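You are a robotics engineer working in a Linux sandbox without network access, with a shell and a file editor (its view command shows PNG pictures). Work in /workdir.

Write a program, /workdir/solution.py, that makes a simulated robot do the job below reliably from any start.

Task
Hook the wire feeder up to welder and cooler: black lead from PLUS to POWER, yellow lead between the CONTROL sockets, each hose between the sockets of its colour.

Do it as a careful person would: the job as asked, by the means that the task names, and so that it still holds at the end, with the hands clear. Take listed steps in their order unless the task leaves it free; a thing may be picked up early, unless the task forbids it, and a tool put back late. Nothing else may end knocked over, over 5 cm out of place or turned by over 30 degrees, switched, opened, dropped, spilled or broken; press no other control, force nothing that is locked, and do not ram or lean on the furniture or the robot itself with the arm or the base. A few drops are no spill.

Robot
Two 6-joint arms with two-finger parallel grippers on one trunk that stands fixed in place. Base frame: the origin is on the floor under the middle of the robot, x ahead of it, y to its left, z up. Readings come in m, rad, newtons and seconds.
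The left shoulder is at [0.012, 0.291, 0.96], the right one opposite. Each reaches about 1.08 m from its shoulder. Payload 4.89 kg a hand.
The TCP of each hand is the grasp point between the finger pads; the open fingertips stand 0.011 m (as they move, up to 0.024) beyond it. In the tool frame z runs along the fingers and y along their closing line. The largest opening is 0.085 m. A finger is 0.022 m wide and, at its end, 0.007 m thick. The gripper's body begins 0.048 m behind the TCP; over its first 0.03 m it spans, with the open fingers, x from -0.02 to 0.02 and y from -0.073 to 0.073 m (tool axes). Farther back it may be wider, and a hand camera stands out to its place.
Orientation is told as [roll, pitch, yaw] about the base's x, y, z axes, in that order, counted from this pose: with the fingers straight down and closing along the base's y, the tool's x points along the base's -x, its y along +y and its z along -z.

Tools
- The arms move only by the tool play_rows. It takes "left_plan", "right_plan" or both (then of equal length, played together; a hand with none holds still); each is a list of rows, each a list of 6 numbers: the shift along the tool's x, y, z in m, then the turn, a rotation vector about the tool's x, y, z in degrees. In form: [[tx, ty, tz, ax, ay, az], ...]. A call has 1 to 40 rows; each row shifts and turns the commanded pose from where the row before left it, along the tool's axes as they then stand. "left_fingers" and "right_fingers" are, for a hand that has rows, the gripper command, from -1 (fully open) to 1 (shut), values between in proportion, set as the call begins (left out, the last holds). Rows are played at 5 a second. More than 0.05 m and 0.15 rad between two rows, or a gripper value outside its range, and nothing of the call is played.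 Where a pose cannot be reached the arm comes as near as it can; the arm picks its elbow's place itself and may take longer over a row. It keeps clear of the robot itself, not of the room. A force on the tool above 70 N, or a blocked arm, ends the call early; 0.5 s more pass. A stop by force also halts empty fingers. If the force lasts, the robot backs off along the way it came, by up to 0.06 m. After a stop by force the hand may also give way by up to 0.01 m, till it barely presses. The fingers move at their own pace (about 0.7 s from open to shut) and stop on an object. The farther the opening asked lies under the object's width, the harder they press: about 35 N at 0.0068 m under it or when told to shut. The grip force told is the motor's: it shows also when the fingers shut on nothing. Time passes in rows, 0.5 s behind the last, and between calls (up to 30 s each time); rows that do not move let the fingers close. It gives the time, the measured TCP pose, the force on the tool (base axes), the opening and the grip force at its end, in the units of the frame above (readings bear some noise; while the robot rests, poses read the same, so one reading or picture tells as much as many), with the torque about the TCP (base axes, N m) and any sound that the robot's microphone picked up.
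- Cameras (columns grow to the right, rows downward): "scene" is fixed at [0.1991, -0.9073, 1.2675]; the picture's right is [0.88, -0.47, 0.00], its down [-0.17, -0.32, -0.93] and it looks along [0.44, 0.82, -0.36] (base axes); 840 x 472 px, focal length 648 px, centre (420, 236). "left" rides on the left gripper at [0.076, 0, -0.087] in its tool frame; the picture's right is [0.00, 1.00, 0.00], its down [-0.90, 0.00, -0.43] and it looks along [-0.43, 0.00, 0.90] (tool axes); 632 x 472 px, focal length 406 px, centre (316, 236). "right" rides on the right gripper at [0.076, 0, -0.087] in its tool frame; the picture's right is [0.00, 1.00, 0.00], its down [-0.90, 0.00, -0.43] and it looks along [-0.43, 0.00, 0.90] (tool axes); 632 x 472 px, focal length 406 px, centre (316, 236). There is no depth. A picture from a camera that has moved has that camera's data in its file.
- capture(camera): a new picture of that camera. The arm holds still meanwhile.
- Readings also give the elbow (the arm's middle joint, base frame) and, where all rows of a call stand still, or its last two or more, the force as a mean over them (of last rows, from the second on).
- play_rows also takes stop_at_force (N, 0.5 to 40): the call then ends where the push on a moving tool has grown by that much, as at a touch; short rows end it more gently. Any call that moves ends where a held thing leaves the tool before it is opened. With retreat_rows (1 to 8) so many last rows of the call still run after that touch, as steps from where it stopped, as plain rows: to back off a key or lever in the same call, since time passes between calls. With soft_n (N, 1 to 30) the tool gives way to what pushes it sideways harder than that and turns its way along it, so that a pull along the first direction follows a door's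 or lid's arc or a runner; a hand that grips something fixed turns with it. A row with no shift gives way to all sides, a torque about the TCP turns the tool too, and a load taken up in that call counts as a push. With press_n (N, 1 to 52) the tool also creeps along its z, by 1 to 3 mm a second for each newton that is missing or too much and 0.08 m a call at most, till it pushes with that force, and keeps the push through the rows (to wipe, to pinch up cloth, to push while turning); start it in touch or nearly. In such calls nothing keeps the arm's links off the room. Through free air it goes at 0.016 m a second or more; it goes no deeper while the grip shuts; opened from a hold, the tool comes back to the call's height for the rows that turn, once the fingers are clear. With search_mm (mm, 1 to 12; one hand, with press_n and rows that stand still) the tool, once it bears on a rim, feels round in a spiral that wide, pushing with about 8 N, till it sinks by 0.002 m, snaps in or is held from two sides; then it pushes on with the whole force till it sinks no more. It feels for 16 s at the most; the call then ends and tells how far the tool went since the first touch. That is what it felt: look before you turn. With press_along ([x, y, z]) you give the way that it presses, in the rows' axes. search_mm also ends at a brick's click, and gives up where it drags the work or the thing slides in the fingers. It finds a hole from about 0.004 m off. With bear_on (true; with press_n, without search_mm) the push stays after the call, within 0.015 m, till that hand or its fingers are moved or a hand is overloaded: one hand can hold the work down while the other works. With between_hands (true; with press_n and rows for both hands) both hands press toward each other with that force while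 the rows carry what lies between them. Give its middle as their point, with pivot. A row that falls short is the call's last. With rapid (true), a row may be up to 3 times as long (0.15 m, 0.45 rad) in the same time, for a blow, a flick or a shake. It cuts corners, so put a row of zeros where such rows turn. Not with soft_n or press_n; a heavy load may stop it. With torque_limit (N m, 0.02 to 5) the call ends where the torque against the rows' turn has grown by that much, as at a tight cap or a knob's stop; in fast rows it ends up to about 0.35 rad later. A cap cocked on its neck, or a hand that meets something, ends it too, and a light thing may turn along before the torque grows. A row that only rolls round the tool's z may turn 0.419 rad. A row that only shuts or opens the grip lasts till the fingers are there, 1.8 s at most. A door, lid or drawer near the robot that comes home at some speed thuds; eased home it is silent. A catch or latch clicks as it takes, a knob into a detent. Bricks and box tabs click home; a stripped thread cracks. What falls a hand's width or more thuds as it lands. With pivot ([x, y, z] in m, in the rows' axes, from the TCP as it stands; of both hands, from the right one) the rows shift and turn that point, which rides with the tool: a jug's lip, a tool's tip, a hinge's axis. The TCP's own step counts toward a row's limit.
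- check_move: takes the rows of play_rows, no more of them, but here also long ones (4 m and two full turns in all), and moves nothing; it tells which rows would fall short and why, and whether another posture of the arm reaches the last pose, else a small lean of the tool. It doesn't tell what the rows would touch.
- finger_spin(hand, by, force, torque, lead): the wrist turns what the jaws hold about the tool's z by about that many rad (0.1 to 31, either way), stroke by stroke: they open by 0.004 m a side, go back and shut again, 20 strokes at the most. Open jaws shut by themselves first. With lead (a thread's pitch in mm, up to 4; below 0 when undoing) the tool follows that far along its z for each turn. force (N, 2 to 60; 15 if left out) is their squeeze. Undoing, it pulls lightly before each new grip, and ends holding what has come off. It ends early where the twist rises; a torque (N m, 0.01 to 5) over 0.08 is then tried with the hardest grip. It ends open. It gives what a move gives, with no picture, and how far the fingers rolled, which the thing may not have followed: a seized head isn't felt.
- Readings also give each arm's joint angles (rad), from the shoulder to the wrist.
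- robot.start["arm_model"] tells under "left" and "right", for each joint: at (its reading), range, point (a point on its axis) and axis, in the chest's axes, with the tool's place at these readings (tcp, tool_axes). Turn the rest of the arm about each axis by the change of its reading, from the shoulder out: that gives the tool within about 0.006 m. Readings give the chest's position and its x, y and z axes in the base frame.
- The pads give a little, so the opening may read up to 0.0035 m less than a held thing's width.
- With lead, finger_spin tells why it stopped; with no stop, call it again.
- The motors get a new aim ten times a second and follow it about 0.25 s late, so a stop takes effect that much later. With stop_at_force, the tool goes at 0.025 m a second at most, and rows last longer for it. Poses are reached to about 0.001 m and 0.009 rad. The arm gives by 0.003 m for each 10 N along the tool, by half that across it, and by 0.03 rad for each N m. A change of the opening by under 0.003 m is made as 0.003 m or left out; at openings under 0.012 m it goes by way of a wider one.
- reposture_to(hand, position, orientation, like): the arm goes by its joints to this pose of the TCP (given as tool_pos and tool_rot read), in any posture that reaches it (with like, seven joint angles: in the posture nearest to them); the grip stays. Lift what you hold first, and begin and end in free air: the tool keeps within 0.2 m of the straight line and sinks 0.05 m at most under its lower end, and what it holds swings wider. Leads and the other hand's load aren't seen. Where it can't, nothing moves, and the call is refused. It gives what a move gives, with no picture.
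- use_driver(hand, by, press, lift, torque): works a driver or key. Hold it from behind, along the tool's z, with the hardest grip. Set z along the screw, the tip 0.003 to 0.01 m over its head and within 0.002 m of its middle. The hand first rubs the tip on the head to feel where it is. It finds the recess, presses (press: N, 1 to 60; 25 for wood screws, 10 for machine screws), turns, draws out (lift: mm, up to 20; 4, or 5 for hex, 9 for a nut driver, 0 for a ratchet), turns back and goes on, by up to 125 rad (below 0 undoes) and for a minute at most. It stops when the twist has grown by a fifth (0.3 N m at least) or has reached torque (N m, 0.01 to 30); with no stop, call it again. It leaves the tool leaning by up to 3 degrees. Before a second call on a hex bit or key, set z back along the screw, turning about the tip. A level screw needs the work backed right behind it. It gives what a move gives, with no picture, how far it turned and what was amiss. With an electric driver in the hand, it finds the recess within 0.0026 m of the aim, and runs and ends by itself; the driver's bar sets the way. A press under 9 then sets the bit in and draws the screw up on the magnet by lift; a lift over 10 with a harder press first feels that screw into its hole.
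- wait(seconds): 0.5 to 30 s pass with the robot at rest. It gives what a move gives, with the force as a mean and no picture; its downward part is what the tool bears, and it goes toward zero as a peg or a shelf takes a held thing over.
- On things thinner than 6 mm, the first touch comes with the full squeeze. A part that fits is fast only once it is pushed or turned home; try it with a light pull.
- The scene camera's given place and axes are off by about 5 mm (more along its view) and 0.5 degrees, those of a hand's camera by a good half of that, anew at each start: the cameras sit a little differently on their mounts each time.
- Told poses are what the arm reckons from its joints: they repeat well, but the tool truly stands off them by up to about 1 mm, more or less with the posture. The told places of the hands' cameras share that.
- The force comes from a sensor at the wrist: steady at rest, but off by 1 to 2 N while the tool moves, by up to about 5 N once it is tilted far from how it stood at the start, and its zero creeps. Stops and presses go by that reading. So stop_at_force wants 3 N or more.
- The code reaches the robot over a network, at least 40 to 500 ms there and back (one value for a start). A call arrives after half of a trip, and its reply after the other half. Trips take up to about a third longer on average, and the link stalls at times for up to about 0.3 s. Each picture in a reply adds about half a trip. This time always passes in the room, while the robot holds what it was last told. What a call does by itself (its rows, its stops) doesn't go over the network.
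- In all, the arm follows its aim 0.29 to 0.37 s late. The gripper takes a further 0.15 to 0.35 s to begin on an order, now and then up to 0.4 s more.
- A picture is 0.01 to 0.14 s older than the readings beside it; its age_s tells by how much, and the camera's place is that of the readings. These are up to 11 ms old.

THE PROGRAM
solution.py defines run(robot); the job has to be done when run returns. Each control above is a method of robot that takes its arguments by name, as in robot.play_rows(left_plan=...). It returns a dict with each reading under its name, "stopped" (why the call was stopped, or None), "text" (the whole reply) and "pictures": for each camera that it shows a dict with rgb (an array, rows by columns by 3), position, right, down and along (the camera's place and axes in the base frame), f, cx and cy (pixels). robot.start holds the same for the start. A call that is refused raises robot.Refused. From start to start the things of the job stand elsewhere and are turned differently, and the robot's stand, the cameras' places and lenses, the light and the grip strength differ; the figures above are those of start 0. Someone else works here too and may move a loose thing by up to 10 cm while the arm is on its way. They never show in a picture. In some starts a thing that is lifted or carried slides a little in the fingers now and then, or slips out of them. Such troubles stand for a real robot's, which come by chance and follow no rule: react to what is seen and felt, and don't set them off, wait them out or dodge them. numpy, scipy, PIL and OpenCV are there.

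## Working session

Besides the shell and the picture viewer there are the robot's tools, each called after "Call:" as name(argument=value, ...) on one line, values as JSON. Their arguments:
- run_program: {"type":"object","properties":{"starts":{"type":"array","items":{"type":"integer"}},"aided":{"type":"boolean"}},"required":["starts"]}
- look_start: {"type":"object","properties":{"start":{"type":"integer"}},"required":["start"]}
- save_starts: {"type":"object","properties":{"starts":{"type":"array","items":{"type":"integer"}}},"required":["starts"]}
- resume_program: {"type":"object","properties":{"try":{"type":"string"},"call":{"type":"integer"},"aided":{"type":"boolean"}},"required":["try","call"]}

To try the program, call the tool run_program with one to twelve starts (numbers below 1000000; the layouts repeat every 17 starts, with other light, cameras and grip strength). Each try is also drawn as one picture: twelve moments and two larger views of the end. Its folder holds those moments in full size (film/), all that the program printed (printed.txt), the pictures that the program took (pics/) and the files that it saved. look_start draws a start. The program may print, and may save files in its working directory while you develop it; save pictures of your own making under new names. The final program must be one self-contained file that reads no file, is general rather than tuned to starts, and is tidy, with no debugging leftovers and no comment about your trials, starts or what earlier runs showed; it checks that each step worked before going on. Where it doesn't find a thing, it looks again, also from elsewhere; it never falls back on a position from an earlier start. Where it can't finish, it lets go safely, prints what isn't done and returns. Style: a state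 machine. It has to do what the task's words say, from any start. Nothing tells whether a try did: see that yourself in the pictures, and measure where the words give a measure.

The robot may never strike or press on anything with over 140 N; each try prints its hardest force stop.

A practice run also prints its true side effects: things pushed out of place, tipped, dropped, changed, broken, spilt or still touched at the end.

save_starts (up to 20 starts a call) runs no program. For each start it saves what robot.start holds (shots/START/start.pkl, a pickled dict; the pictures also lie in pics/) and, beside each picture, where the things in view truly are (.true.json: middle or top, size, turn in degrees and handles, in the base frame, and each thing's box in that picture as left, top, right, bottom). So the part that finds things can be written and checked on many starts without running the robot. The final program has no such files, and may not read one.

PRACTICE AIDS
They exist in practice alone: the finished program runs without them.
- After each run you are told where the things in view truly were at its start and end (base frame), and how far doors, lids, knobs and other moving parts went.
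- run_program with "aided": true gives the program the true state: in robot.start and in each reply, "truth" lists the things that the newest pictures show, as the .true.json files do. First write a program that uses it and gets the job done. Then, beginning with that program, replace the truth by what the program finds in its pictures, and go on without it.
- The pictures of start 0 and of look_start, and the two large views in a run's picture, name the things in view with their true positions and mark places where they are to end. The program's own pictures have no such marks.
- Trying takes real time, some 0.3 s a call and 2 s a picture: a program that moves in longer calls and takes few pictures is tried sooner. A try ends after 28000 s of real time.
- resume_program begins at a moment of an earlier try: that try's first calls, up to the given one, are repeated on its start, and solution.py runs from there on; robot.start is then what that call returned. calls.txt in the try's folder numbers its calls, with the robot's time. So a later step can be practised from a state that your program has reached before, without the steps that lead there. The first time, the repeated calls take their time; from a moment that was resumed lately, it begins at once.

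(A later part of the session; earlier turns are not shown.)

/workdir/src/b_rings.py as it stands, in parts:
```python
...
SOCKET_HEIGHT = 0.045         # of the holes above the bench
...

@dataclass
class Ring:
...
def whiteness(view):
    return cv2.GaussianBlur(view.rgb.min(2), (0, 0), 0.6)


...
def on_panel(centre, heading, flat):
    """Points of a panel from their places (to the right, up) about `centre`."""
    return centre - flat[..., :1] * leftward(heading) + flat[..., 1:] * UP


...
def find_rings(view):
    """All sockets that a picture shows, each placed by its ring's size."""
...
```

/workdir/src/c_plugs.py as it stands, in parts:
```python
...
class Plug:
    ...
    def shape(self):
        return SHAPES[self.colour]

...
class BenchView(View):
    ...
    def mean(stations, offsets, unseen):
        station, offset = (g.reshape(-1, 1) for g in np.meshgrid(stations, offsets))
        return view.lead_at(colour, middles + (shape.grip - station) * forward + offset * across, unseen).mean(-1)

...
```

View /workdir/view/a.png

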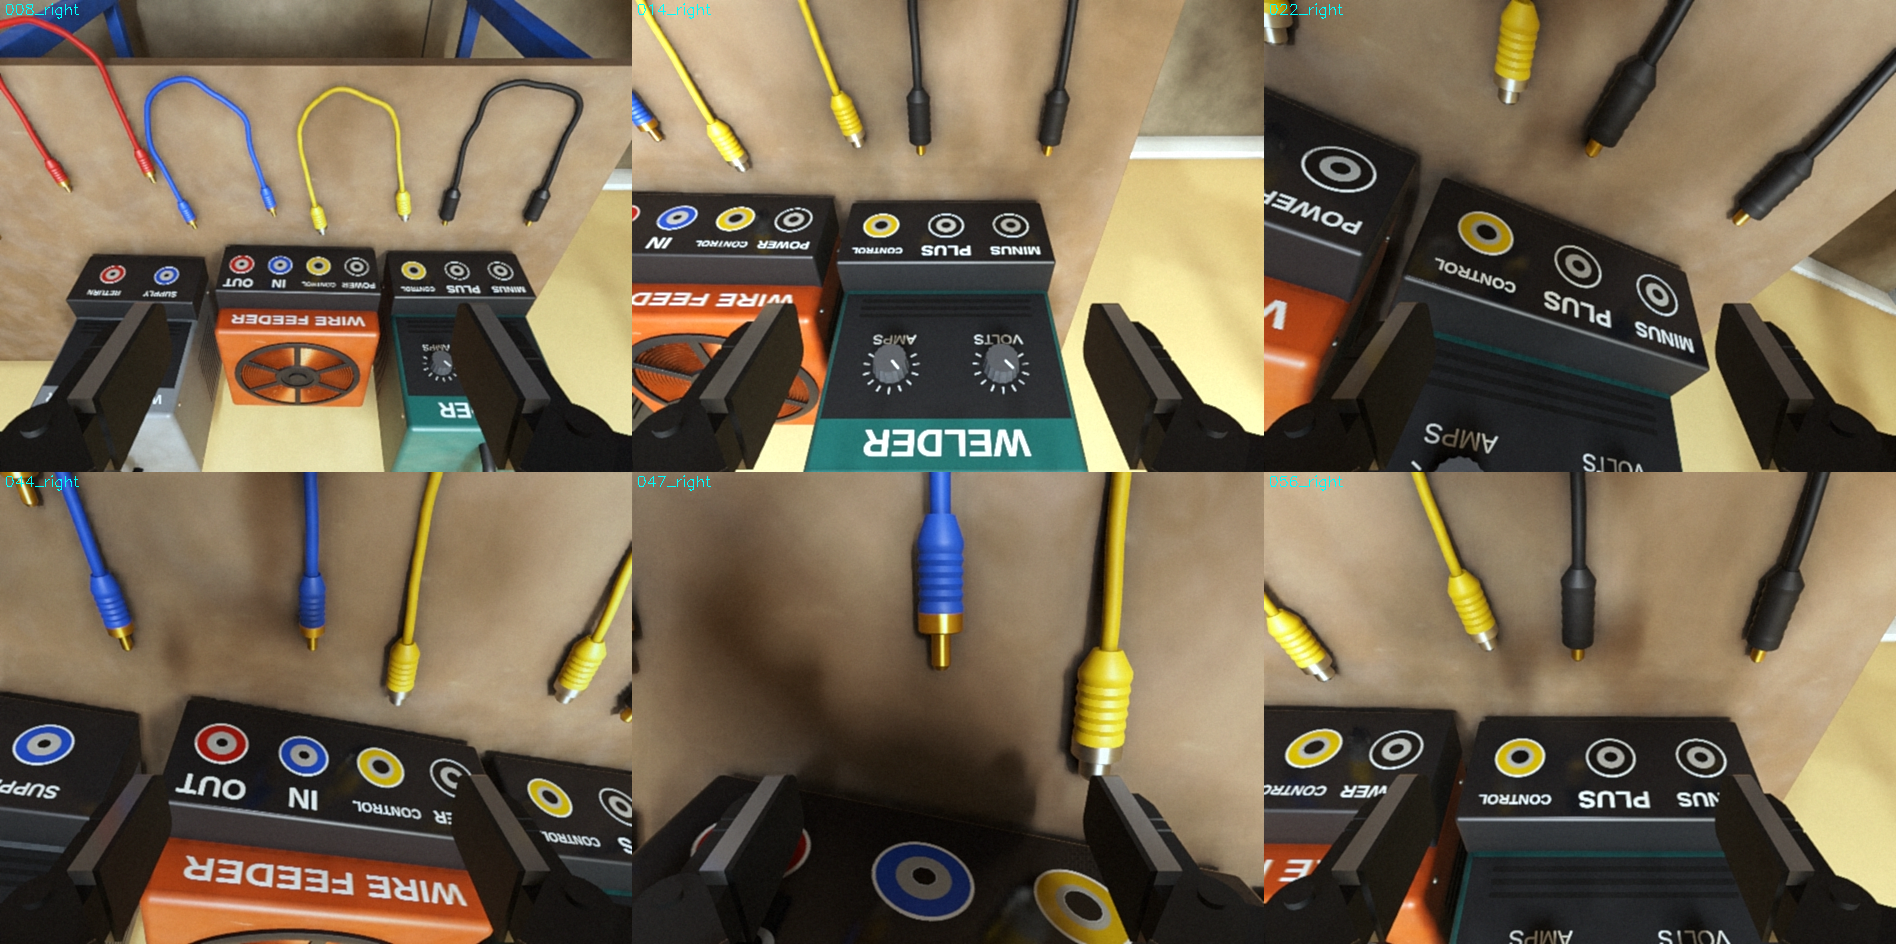

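```bash
cd /workdir && python3 -c "
import pickle
for r in ('003_start0','004_start0'):
    log=pickle.load(open(f'runs/{r}/log.pkl','rb'))
    print([(e[0],list(e[1]['pictures'])) for e in log])
"; ls runs/004_start0/pics/*.png | tr '\n' ' '; grep -il search runs/*/calls.txt; grep -i -m5 search runs/003_start0/calls.txt | cut -c1-400; grep -i -m6 -E "sank|search|felt|spiral" runs/003_start0/printed.txt | cut -c1-600
```

```text
[('black_above', ['right']), ('black_low', ['right']), ('black_gripped', ['right']), ('black_lifted', ['right']), ('black_front', ['right']), ('black_side', ['left']), ('black_front2', ['right']), ('black_side2', ['left']), ('black_in', ['right']), ('black_side_in', ['left']), ('black_done', ['right']), ('black_side_done', ['left']), ('black_done2', ['right']), ('yellow_above', ['right']), ('yellow_low', ['right']), ('yellow_gripped', ['right']), ('yellow_lifted', ['right']), ('yellow_front', ['right']), ('yellow_side', ['left']), ('yellow_front2', ['right']), ('yellow_side2', ['left']), ('yellow_in', ['right']), ('yellow_side_in', ['left']), ('yellow_done', ['right']), ('yellow_side_done', ['left']), ('yellow_done2', ['right']), ('blue_above', ['right']), ('blue_low', ['right']), ('blue_gripped', ['right']), ('blue_lifted', ['right']), ('blue_front', ['right']), ('blue_side', ['left']), ('blue_front2', ['right']), ('blue_side2', ['left']), ('blue_in', ['right']), ('blue_side_in', ['left']), ('blue_done', ['right']), ('blue_side_done', ['left']), ('blue_done2', ['right'])]
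[('black_low', ['right']), ('open_side', ['left']), ('black_gripped', ['right']), ('shut_side', ['left']), ('black_front', ['right']), ('black_side', ['left']), ('black_in', ['right']), ('black_side_in', ['left']), ('black_done', ['right']), ('black_side_done', ['left']), ('black_done2', ['right']), ('yellow_low', ['right']), ('yellow_gripped', ['right']), ('yellow_front', ['right']), ('yellow_side', ['left']), ('yellow_in', ['right']), ('yellow_side_in', ['left']), ('yellow_done', ['right']), ('yellow_side_done', ['left']), ('yellow_done2', ['right']), ('red_low', ['right']), ('red_gripped', ['right']), ('red_front', ['right']), ('red_side', ['left']), ('red_in', ['right']), ('red_side_in', ['left']), ('red_done', ['right']), ('red_side_done', ['left']), ('red_done2', ['right'])]
runs/004_start0/pics/000_left.png runs/004_start0/pics/000_right.png runs/004_start0/pics/000_scene.png runs/004_start0/pics/005_right.png runs/004_start0/pics/010_left.png runs/004_start0/pics/012_right.png runs/004_start0/pics/013_left.png runs/004_start0/pics/019_right.png runs/004_start0/pics/023_left.png runs/004_start0/pics/044_right.png runs/004_start0/pics/045_left.png runs/004_start0/pics/068_right.png runs/004_start0/pics/069_left.png runs/004_start0/pics/072_right.png runs/004_start0/pics/076_right.png runs/004_start0/pics/080_right.png runs/004_start0/pics/085_right.png runs/004_start0/pics/089_left.png runs/004_start0/pics/100_right.png runs/004_start0/pics/101_left.png runs/004_start0/pics/122_right.png runs/004_start0/pics/123_left.png runs/004_start0/pics/127_right.png runs/004_start0/pics/130_right.png runs/004_start0/pics/134_right.png runs/004_start0/pics/138_right.png runs/004_start0/pics/142_left.png runs/004_start0/pics/154_right.png runs/004_start0/pics/155_left.png runs/004_start0/pics/176_right.png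 runs/004_start0/pics/177_left.png runs/004_start0/pics/180_right.png 
```

```bash
cd /workdir && python3 - <<'E'
import pickle,cv2,numpy as np
log=pickle.load(open('runs/004_start0/log.pkl','rb'))
ims=[]
for t in ('black_gripped','yellow_gripped','red_gripped','black_front','yellow_front','red_front'):
    e=[e for e in log if e[0]==t][0]
    im=e[1]['pictures']['right']['rgb'][130:472,110:522,::-1]
    ims.append(cv2.resize(np.ascontiguousarray(im),None,fx=1.5,fy=1.5,interpolation=cv2.INTER_CUBIC))
cv2.imwrite('view/a.png',np.vstack([np.hstack(ims[:3]),np.hstack(ims[3:])]))
E
```

```text
(no output)
```

View /workdir/view/a.png

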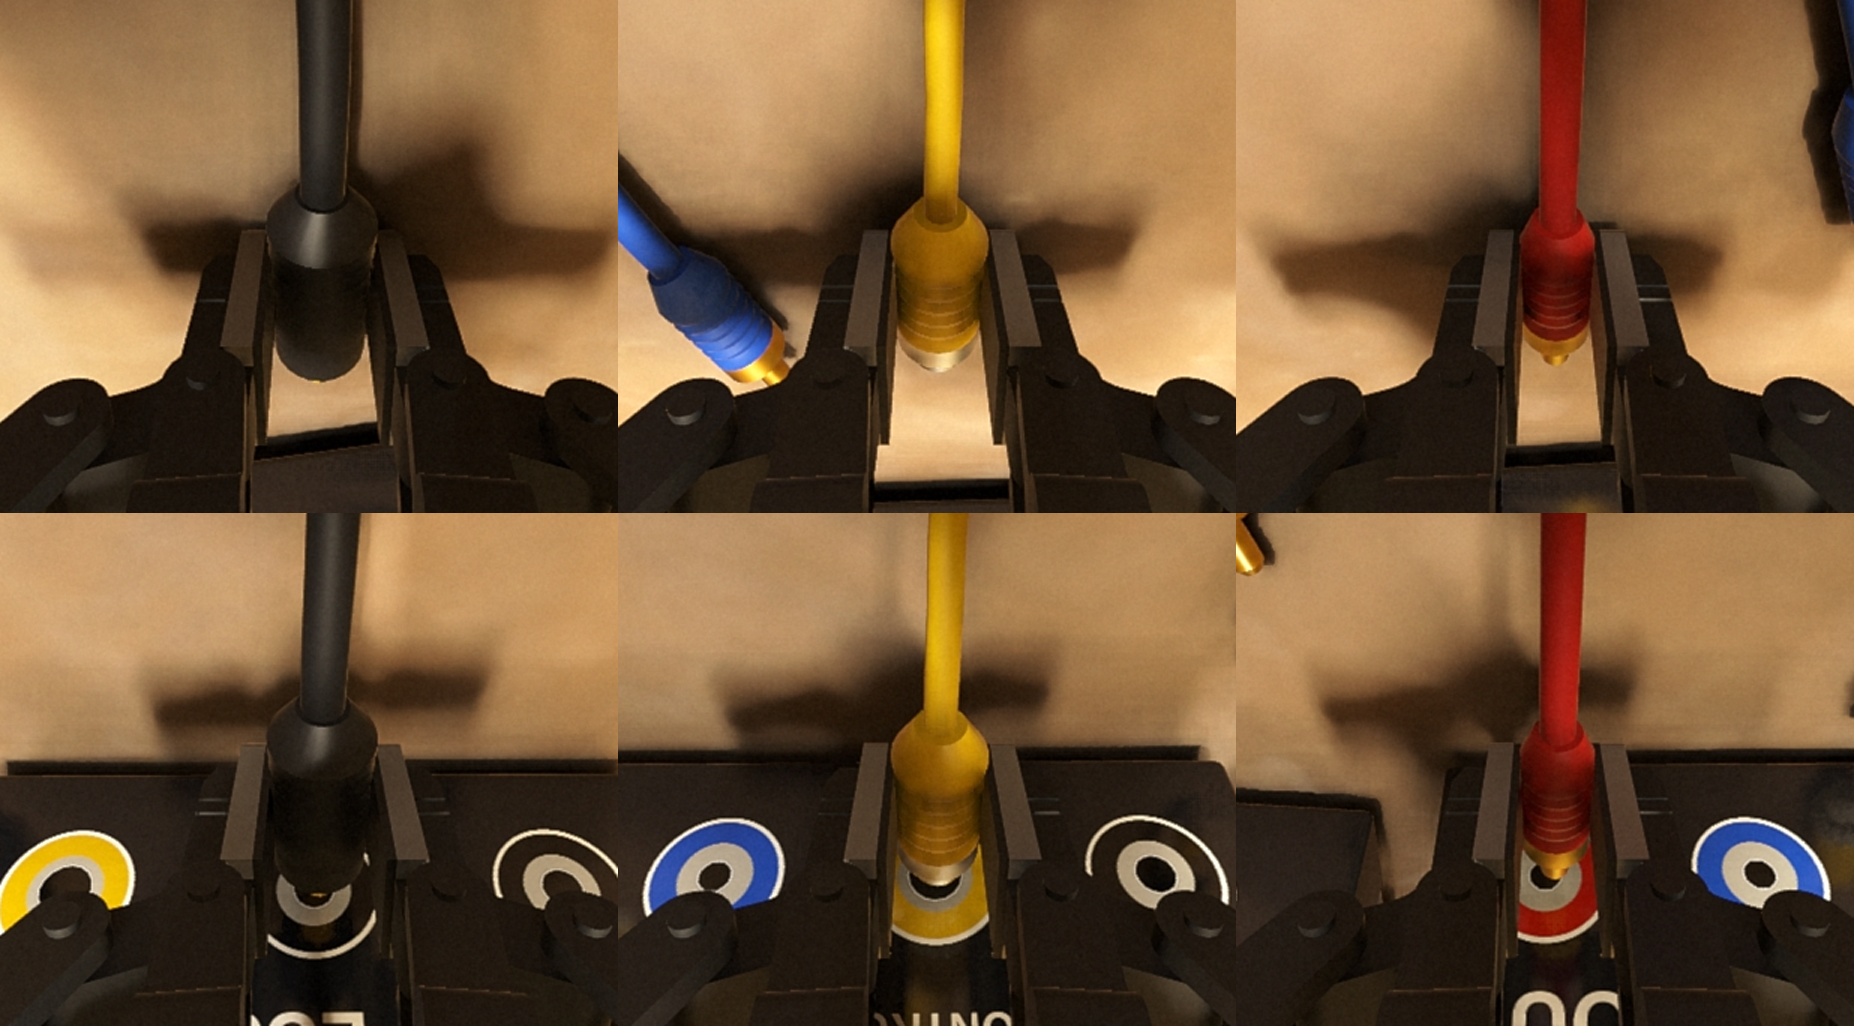

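```bash
cd /workdir && cat > src/a_head.py <<'E'
"""Hook the wire feeder up to the welder and the water cooler.

The right hand does the work and sees with its own camera; the left hand is parked.
A state machine (class Job) surveys the sockets, then, plug by plug, finds, grips,
carries and pushes home, and at last inspects every socket. Units are m, rad and N.
"""
from dataclasses import dataclass, replace
from enum import Enum, auto
from itertools import combinations, product

import cv2
import numpy as np
from scipy.ndimage import gaussian_filter1d, map_coordinates
from scipy.optimize import least_squares
from scipy.spatial import cKDTree
from scipy.spatial.transform import Rotation

UP = np.array([0.0, 0.0, 1.0])
DEG = np.pi / 180


# ---------------------------------------------------------------- geometry

def ahead(heading):
    return np.array([np.cos(heading), np.sin(heading), 0.0])


def leftward(heading):
    return np.array([-np.sin(heading), np.cos(heading), 0.0])


def bearing(vector):
    return float(np.arctan2(vector[1], vector[0]))


def wrap(angle):
    return (angle + np.pi) % (2 * np.pi) - np.pi


def length(vector):
    return np.linalg.norm(vector, axis=-1)


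def unit(vector):
    return vector / length(vector)[..., None]


def ramp(value, zero, one):
    return np.clip((value - zero) / (one - zero), 0, 1)


def grid(*axes):
    """All combinations of the values given for each coordinate, one a row."""
    return np.array(list(product(*axes)), float)


def spin(rotation_vector):
    return Rotation.from_rotvec(rotation_vector).as_matrix()


def turn_between(a, b):
    """The rotation vector, in a's axes, that takes orientation a to b."""
    return Rotation.from_matrix(a.T @ b).as_rotvec()


FINGERS_DOWN = np.diag([-1.0, 1.0, -1.0])


def facing(heading, lean, roll=0.0):
    """Tool axes with the camera behind and the fingers slanting down and forward."""
    return Rotation.from_euler("ZXY", [heading, roll, -lean]).as_matrix() @ FINGERS_DOWN


def level(heading, pitch=0.0):
    """Axes that point forward, to the left and up; a pitch above zero raises the front."""
    return Rotation.from_euler("ZY", [heading, -pitch]).as_matrix()


@dataclass(frozen=True)
class Pose:
    place: np.ndarray
    axes: np.ndarray

    def __matmul__(self, other):
        return Pose(self.points(other.place), self.axes @ other.axes)

    @property
    def inverse(self):
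        return Pose(-self.place @ self.axes, self.axes.T)

    @property
    def angles(self):
        """Heading, lean and roll of a tool, as `facing` takes them."""
        heading, roll, tilt = Rotation.from_matrix(self.axes @ FINGERS_DOWN).as_euler("ZXY")
        return np.array([heading, -tilt, roll])

    def points(self, local):
        return self.place + local @ self.axes.T

    def local(self, points):
        return (points - self.place) @ self.axes

    def shifted(self, shift):
        return Pose(self.place + shift, self.axes)

    def backed(self, distance):
        return self.shifted(-distance * self.axes[:, 2])

    def toward(self, other, share):
        return Pose(self.place + share * (other.place - self.place),
                    facing(*(self.angles + share * (other.angles - self.angles))))


@dataclass(frozen=True)
class Box:
    frame: Pose
    low: tuple
    high: tuple

    @property
    def corners(self):
        return self.frame.points(grid(*zip(self.low, self.high)))

    def distance(self, points):
        local = self.frame.local(points)
        beyond = np.maximum(self.low - local, local - self.high)
        return length(np.maximum(beyond, 0)) + np.minimum(beyond.max(-1), 0)


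class View:
    """A picture with its camera; `mount` corrects the told place and axes."""

    def __init__(self, picture, mount):
        self.rgb = np.asarray(picture["rgb"], np.float32)
        axes = np.array([picture["right"], picture["down"], picture["along"]], float).T
        self.told = Pose(np.array(picture["position"], float), Rotation.from_matrix(axes).as_matrix())
        self.f = float(picture["f"])
        self.centre = np.array([picture["cx"], picture["cy"]], float) - 0.5
        self.camera = self.told @ mount
        self.place = self.camera.place

    def project(self, points):
        local = self.camera.local(points)
        return self.f * local[..., :2] / np.maximum(local[..., 2:], 1e-3) + self.centre

    def rays(self, pixels):
        flat = (np.asarray(pixels, float) - self.centre) / self.f
        return np.concatenate([flat, np.ones_like(flat[..., :1])], -1) @ self.camera.axes.T

    def on_plane(self, pixels, point, normal):
        rays = self.rays(pixels)
        return self.place + rays * ((point - self.place) @ normal / (rays @ normal))[..., None]

    def depth(self, points):
        return self.camera.local(points)[..., 2]

    def shows(self, pixels, border=0):
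        height, width = self.rgb.shape[:2]
        u, v = pixels[..., 0], pixels[..., 1]
        return (u >= border) & (v >= border) & (u <= width - 1 - border) & (v <= height - 1 - border)


def sample(image, pixels):
    """Bilinear look-up in a one-channel image."""
    return map_coordinates(image, [pixels[..., 1], pixels[..., 0]], order=1, mode="nearest")


E
cat > src/b2_machines.py <<'E'
def label_likeness(view, centre, heading, word):
    """How well the lettering over a socket matches `word`, 1 at best."""
    def cropped(ink):
        rows, columns = np.nonzero(ink > 0.5 * (ink.max() + np.median(ink)))
        patch = ink[rows.min():rows.max() + 1, columns.min():columns.max() + 1]
        return cv2.GaussianBlur(cv2.resize(patch, (96, 24), interpolation=cv2.INTER_AREA), (0, 0), 1.5).ravel()

    field = np.stack(np.meshgrid(np.arange(-0.031, 0.031, 0.00025), np.arange(0.042, 0.020, -0.00025)), -1)
    seen = sample(whiteness(view), view.project(on_panel(centre, heading, field)))
    written = cv2.putText(np.zeros((120, 500), np.uint8), word, (20, 90), cv2.FONT_HERSHEY_SIMPLEX, 3, 255, 12)
    return np.corrcoef(cropped(seen), cropped(written.astype(np.float32)))[0, 1] if np.ptp(seen) > 10 else 0.0


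# ---------------------------------------------------------------- the machines

@dataclass(frozen=True)
class Model:
    colours: tuple
    pitch: float              # between neighbouring sockets
    width: float
    height: float             # with the handle
    knobs: bool = False


MODELS = {"feeder": Model(("black", "blue", "red", "yellow"), 0.056, 0.23, 0.14),
          "welder": Model(("black", "black", "yellow"), 0.064, 0.20, 0.305, knobs=True),
          "cooler": Model(("blue", "red"), 0.080, 0.175, 0.285)}
PLINTH, STEP, DEPTH = 0.097, 0.03, 0.27    # the socket panel's height, how far it stands out, a machine's depth


@dataclass
class Machine:
    model: Model
    rings: list               # from left to right

    @property
    def heading(self):
        return bearing(self.rings[-1].centre - self.rings[0].centre) + np.pi / 2

    @property
    def centre(self):
        return np.mean([ring.centre for ring in self.rings], 0)

    @property
    def boxes(self):
        frame = Pose(self.centre - SOCKET_HEIGHT * UP, level(self.heading))
        half = self.model.width / 2
        boxes = [Box(frame, (0, -half, 0), (DEPTH, half, PLINTH)),
                 Box(frame, (STEP, -half, 0), (DEPTH, half, self.model.height))]
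        return boxes + [Box(frame, (0.008, -0.07, 0.15), (STEP, 0.07, 0.195))] * self.model.knobs


def group_rings(rings):
    """Tells the machines by the colours and the spacing of their sockets."""
    machines, rings = {}, list(rings)
    for name, model in MODELS.items():
        best = 0.009
        for group in combinations(rings, len(model.colours)):
            if tuple(sorted(ring.colour for ring in group)) != model.colours:
                continue
            left = leftward(bearing(sum(ahead(ring.heading) for ring in group)))
            machine = Machine(model, sorted(group, key=lambda ring: -ring.centre @ left))
            places = np.array([ring.centre for ring in machine.rings])
            misfit = length(np.diff(places, axis=0) + model.pitch * left).mean() / np.sqrt(len(group))
            if misfit < best:
                best, machines[name] = misfit, machine
        if name in machines:
            rings = [ring for ring in rings if not any(ring is taken for taken in machines[name].rings)]
    return machines


class Survey:
    """Places the sockets, and with them the camera on its mount, from all sightings together."""

    def __init__(self):
        self.mount = Pose(np.zeros(3), np.eye(3))
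        self.rings, self.sightings = [], []

    def add(self, picture):
        view = View(picture, self.mount)
        for seen in find_rings(view):
            gaps = [length(seen.centre - ring.centre) if ring.colour == seen.colour else 1 for ring in self.rings]
            if min(gaps, default=1) > 0.025:
                gaps.append(0)
                self.rings.append(seen)
            self.sightings.append((view.told, int(np.argmin(gaps)), view.camera.local(seen.centre), view.f))
        if self.sightings:
            self.adjust()
        return view

    def adjust(self):
        told, index, seen, f = zip(*self.sightings)
        places, axes = np.array([pose.place for pose in told]), np.array([pose.axes for pose in told])
        index, seen, f = np.array(index), np.array(seen), np.array(f)
        depth = seen[:, 2:]
        across, along = np.hypot(0.0003, 0.4 * depth / f[:, None]), 0.0005 + 0.03 * depth ** 2

        def residuals(p):
            local = (np.einsum("ni,nij->nj", p[7:].reshape(-1, 3)[index] - places, axes) - p[:3]) @ spin(p[3:6])
            return np.r_[((local[:, :2] * depth / local[:, 2:] - seen[:, :2]) / across).ravel(),
                         ((local[:, 2:] - depth * (1 + p[6])) / along).ravel(),
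                         p[:3] / 0.003, p[3:6] / 0.006, p[6] / 0.005]

        start = np.r_[self.mount.place, turn_between(np.eye(3), self.mount.axes), 0,
                      np.ravel([ring.centre for ring in self.rings])]
        p = least_squares(residuals, start, loss="soft_l1", x_scale="jac").x
        self.mount = Pose(p[:3], spin(p[3:6]))
        for ring, centre in zip(self.rings, p[7:].reshape(-1, 3)):
            ring.centre = centre

    def close_sightings(self, ring):
        return sum(self.rings[index] is ring and seen[2] < 0.35 for _, index, seen, _ in self.sightings)


E
sed -i 's/^@dataclass$/@dataclass(eq=False)/' src/b_rings.py
cat > dev/t_survey.py <<'E'
import pickle,sys,time,json
exec(''.join(open(f'src/{f}.py').read() for f in ('a_head','b_rings','b2_machines')))
log=pickle.load(open('runs/005_start3/log.pkl','rb'))
S=Survey()
for e in log:
    t,r=e[:2]
    if not t.startswith(('scan','panel')): continue
    t0=time.time(); v=S.add(r['pictures']['right']); M=group_rings(S.rings)
    s=''
    if 'welder' in M and t.startswith('panel0'):
        s=[[round(label_likeness(v,q.centre,M['welder'].heading,w),2) for w in ('PLUS','MINUS')] for q in M['welder'].rings]
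    print(t,len(S.rings),list(M),(S.mount.place*1e3).round(1),round(time.time()-t0,1),s)
T={t['name']:t for t in log[3][1]['truth']}
T.update({t['name']:t for t in json.load(open('shots/3/pics/000_scene.true.json'))['things']})
for n,k in (('welder','welder'),('feeder','wire feeder'),('cooler','water cooler')):
    m=M[n]; t=T.get(k)
    if t: print(n,m.heading/DEG,t['yaw']+90,(Pose(np.array(t['centre']),level((t['yaw']+90)*DEG)).local(m.centre)*1e3).round(1),t['size'],m.centre[2])
print(list(T))
E
python3 dev/t_survey.py
```

```text
scan0 6 ['feeder', 'cooler'] [0. 0. 0.] 0.3 
scan45 9 ['feeder', 'welder', 'cooler'] [ 1.1 -0.5 -0.5] 0.2 
scan90 9 ['feeder', 'welder', 'cooler'] [ 1.  -0.1 -0.1] 0.2 
panel0_0 9 ['feeder', 'welder', 'cooler'] [0.9 0.1 0.1] 0.4 [[np.float64(0.0), np.float64(0.69)], [np.float64(0.84), np.float64(0.08)], [np.float64(-0.13), np.float64(0.07)]]
panel0_1 9 ['feeder', 'welder', 'cooler'] [1.7 0.2 0.1] 0.4 [[np.float64(0.41), np.float64(0.03)], [np.float64(0.94), np.float64(0.13)], [np.float64(-0.07), np.float64(0.11)]]
panel0_2 9 ['feeder', 'welder', 'cooler'] [1.3 0.3 0.2] 0.4 [[np.float64(0.13), np.float64(0.84)], [np.float64(0.92), np.float64(0.12)], [np.float64(-0.09), np.float64(0.01)]]
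panel0_3 9 ['feeder', 'welder', 'cooler'] [1.1 0.5 0.4] 0.4 [[np.float64(0.07), np.float64(0.8)], [np.float64(0.92), np.float64(0.17)], [np.float64(-0.1), np.float64(0.07)]]
panel1_0 9 ['feeder', 'welder', 'cooler'] [1.3 0.4 0.3] 0.4 
panel1_1 9 ['feeder', 'welder', 'cooler'] [1.5 0.3 0.2] 0.7 
panel1_2 9 ['feeder', 'welder', 'cooler'] [1.5 0.3 0.2] 0.5 
panel1_3 9 ['feeder', 'welder', 'cooler'] [1.7 0.3 0.2] 0.5 
panel2_0 9 ['feeder', 'welder', 'cooler'] [1.7 0.3 0.2] 0.4 
panel2_1 9 ['feeder', 'welder', 'cooler'] [1.7 0.3 0.2] 0.2 
panel2_2 9 ['feeder', 'welder', 'cooler'] [1.7 0.2 0.2] 0.2 
panel2_3 9 ['feeder', 'welder', 'cooler'] [1.6 0.2 0.2] 0.1 
welder 44.89859510539187 45.0 [-136.9    0.5 -106.5] [0.2, 0.27, 0.303] 0.7845241302182271
feeder 43.416946602186975 43.0 [-135.9   -0.5  -23.6] [0.23, 0.27, 0.136] 0.7844364148144181
['black lead', 'black plug', 'yellow lead', 'yellow plug', 'blue hose', 'blue plug', 'red hose', 'red plug', 'welder', 'wire feeder']
```

```bash
cd /workdir && cat > src/d_arm.py <<'E'
# ---------------------------------------------------------------- the arm

WIDEST = 0.085
PAD = 0.011                   # half the width of a finger
LEAN = 18 * DEG               # keeps the gripper's body off the machines' upper faces
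CAMERA = np.array([0.076, 0.0, -0.087])
CAMERA_DIP = 64.6 * DEG       # below the horizon, with the fingers straight down


def fingertip(opening):
    """How far the fingertips stand beyond the TCP."""
    return np.interp(opening, [0.016, 0.025, 0.035, 0.05, WIDEST], [0.0233, 0.0229, 0.022, 0.02, 0.011])


def lowest(opening, lean):
    """How far the lowest corner of a finger lies under the TCP."""
    return fingertip(opening) * np.cos(lean) + PAD * abs(np.sin(lean))


def hand_points(opening):
    """Points on the outside of the hand, its camera and the wrist, in the tool's axes."""
    tip, half = fingertip(opening), opening / 2
    sides = np.array([-1, 0, 1])
    fingers = [grid(sides * x, sides * y, [z]) for x, y, z in (
        (PAD, half + 0.008, tip), (PAD, half + 0.011, tip - 0.02), (0.014, half + 0.014, tip - 0.037),
        (0.02, half + 0.033, tip - 0.051), (0.02, 0.074, -0.055), (0.02, 0.074, -0.075), (0.02, 0.066, -0.095))]
    front = grid([-0.053], sides * 0.03, [-0.087, -0.105, -0.124])
    camera = grid([0.066, 0.098], np.linspace(-0.047, 0.047, 5), [-0.086, -0.118])
    wrist = [np.column_stack([CIRCLE[::5] * radius, np.full(12, z)]) for radius, z in (
        (0.038, -0.075), (0.038, -0.11), (0.042, -0.14), (0.05, -0.17), (0.06, -0.2), (0.07, -0.24), (0.07, -0.3))]
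    return np.concatenate(fingers + [front, camera] + wrist)


class Arm:
    """One arm: its last readings, its moves and its reach."""

    def __init__(self, robot, side):
        self.robot, self.side = robot, side
        self.model = {key: np.array(value) for key, value in robot.start["arm_model"][side].items()}
        self.chest = Pose(np.array(robot.start["chest position"]), np.array(robot.start["chest axes"]).T)
        self.read(robot.start)

    def read(self, reply):
        def reading(name):
            return np.array(reply[f"{self.side}_{name}"], float)

        self.pose = Pose(reading("tool_pos"), Rotation.from_euler("xyz", reading("tool_rot")).as_matrix() @ FINGERS_DOWN)
        self.force = reading("mean force" if f"{self.side}_mean force" in reply else "force")
        self.opening = float(reading("opening"))
        self.joints = reading("joint angles")
        self.stopped = reply["stopped"]
        self.snapped = "snap" in str(reply.get("heard", ""))

    def play(self, poses, opening=None, rest=0, **options):
        """Plays one row for each pose and `rest` still rows. False where the call was stopped."""
        rows = [[*last.local(pose.place).tolist(), *(turn_between(last.axes, pose.axes) / DEG).tolist()]
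                for last, pose in zip([self.pose] + poses, poses)] + [[0.0] * 6] * rest
        if opening is not None:
            options[f"{self.side}_fingers"] = float(np.clip(1 - 2 * opening / WIDEST, -1, 1))
        for first in range(0, len(rows), 40):
            self.read(self.robot.play_rows(**{f"{self.side}_plan": rows[first:first + 40]}, **options))
            if self.stopped:
                return False
        return True

    def line(self, goal, stride, **options):
        """Goes straight to `goal`, by `stride` a row at most."""
        turn = length(goal.angles - self.pose.angles)
        count = int(np.ceil(max(length(goal.place - self.pose.place) / stride, turn / min(0.13, 6 * stride), 1)))
        return self.play([self.pose.toward(goal, (k + 1) / count) for k in range(count)], **options)

    def nudge(self, shift, stride=0.003, **options):
        return self.line(self.pose.shifted(shift), stride, **options)

    def settle(self, goal):
        """Takes out what is left between the measured pose and `goal`."""
        for _ in range(3):
            if length(goal.place - self.pose.place) > 0.0004 or length(turn_between(goal.axes, self.pose.axes)) > 0.006:
                self.line(goal, 0.005, rest=1)

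    def fingers(self, opening):
        return self.play([], opening, rest=3)

    def picture(self):
        return self.robot.capture(camera=self.side)["pictures"][self.side]

    def reaches(self, goal):
        """Whether the arm gets to `goal` from its posture, with its joints off their limits."""
        model, joints, goal = self.model, self.joints.copy(), self.chest.inverse @ goal
        twist = wrap(self.pose.angles[0]) - (self.chest @ goal).angles[0]
        joints[-1] += twist
        for _ in range(40):
            link, screws = Pose(np.zeros(3), np.eye(3)), []
            for point, axis, angle in zip(model["point"], model["axis"], joints - model["at"]):
                screws.append((link.points(point), link.axes @ axis))
                turned = spin(axis * angle)
                link = link @ Pose(point - turned @ point, turned)
            tool = link @ Pose(model["tcp"], model["tool_axes"].T)
            miss = np.r_[goal.place - tool.place, 0.3 * tool.axes @ turn_between(tool.axes, goal.axes)]
            if length(miss) < 0.001:
                spare = np.minimum(joints - model["range"][:, 0], model["range"][:, 1] - joints)
                return bool((spare[length(model["axis"]) > 0] > 0.2).all())
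            slopes = np.array([np.r_[np.cross(axis, tool.place - point), 0.3 * axis] for point, axis in screws])
            step = slopes @ np.linalg.solve(slopes.T @ slopes + 1e-4 * np.eye(6), miss)
            joints += step * min(1, 0.3 / abs(step).max())
        return False


E
cat > dev/t_ik.py <<'E'
import pickle,sys,time,json
exec(''.join(open(f'src/{f}.py').read() for f in ('a_head','b_rings','d_arm')))
class R: start=pickle.load(open('shots/0/start.pkl','rb'))
A=Arm(R,'right')
print(A.pose, A.pose.angles/DEG)
t=time.time()
for y in (0.1,-0.1,-0.3,-0.5):
  for lean in (18,30):
    print(y,lean,''.join('#' if A.reaches(Pose(np.array([x,y,0.765]),facing(45*DEG,lean*DEG))) else '.' for x in np.arange(0.1,1.2,0.025)))
print(''.join('#' if A.reaches(Pose(np.array([0.6,-0.1,0.765]),facing(h*DEG,18*DEG))) else '.' for h in range(-175,180,10)))
print((time.time()-t)/400)
E
python3 dev/t_ik.py
```

```text
Pose(place=array([ 0.4788, -0.3898,  1.122 ]), axes=array([[-9.99996000e-01,  1.99999867e-03,  1.99999467e-03],
       [ 1.99999467e-03,  9.99998000e-01, -3.99999467e-06],
       [-1.99999867e-03, -4.23516474e-22, -9.99998000e-01]])) [-0.11459156  0.11459156  0.        ]
0.1 18 #################################...........
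0.1 30 ##################################..........
-0.1 18 ........############################........
-0.1 30 ...........###########################......
-0.3 18 ..............########################......
-0.3 30 ...............########################.....
-0.5 18 .............########################.......
-0.5 30 .............#########################......
....################################
0.004806525111198425
```

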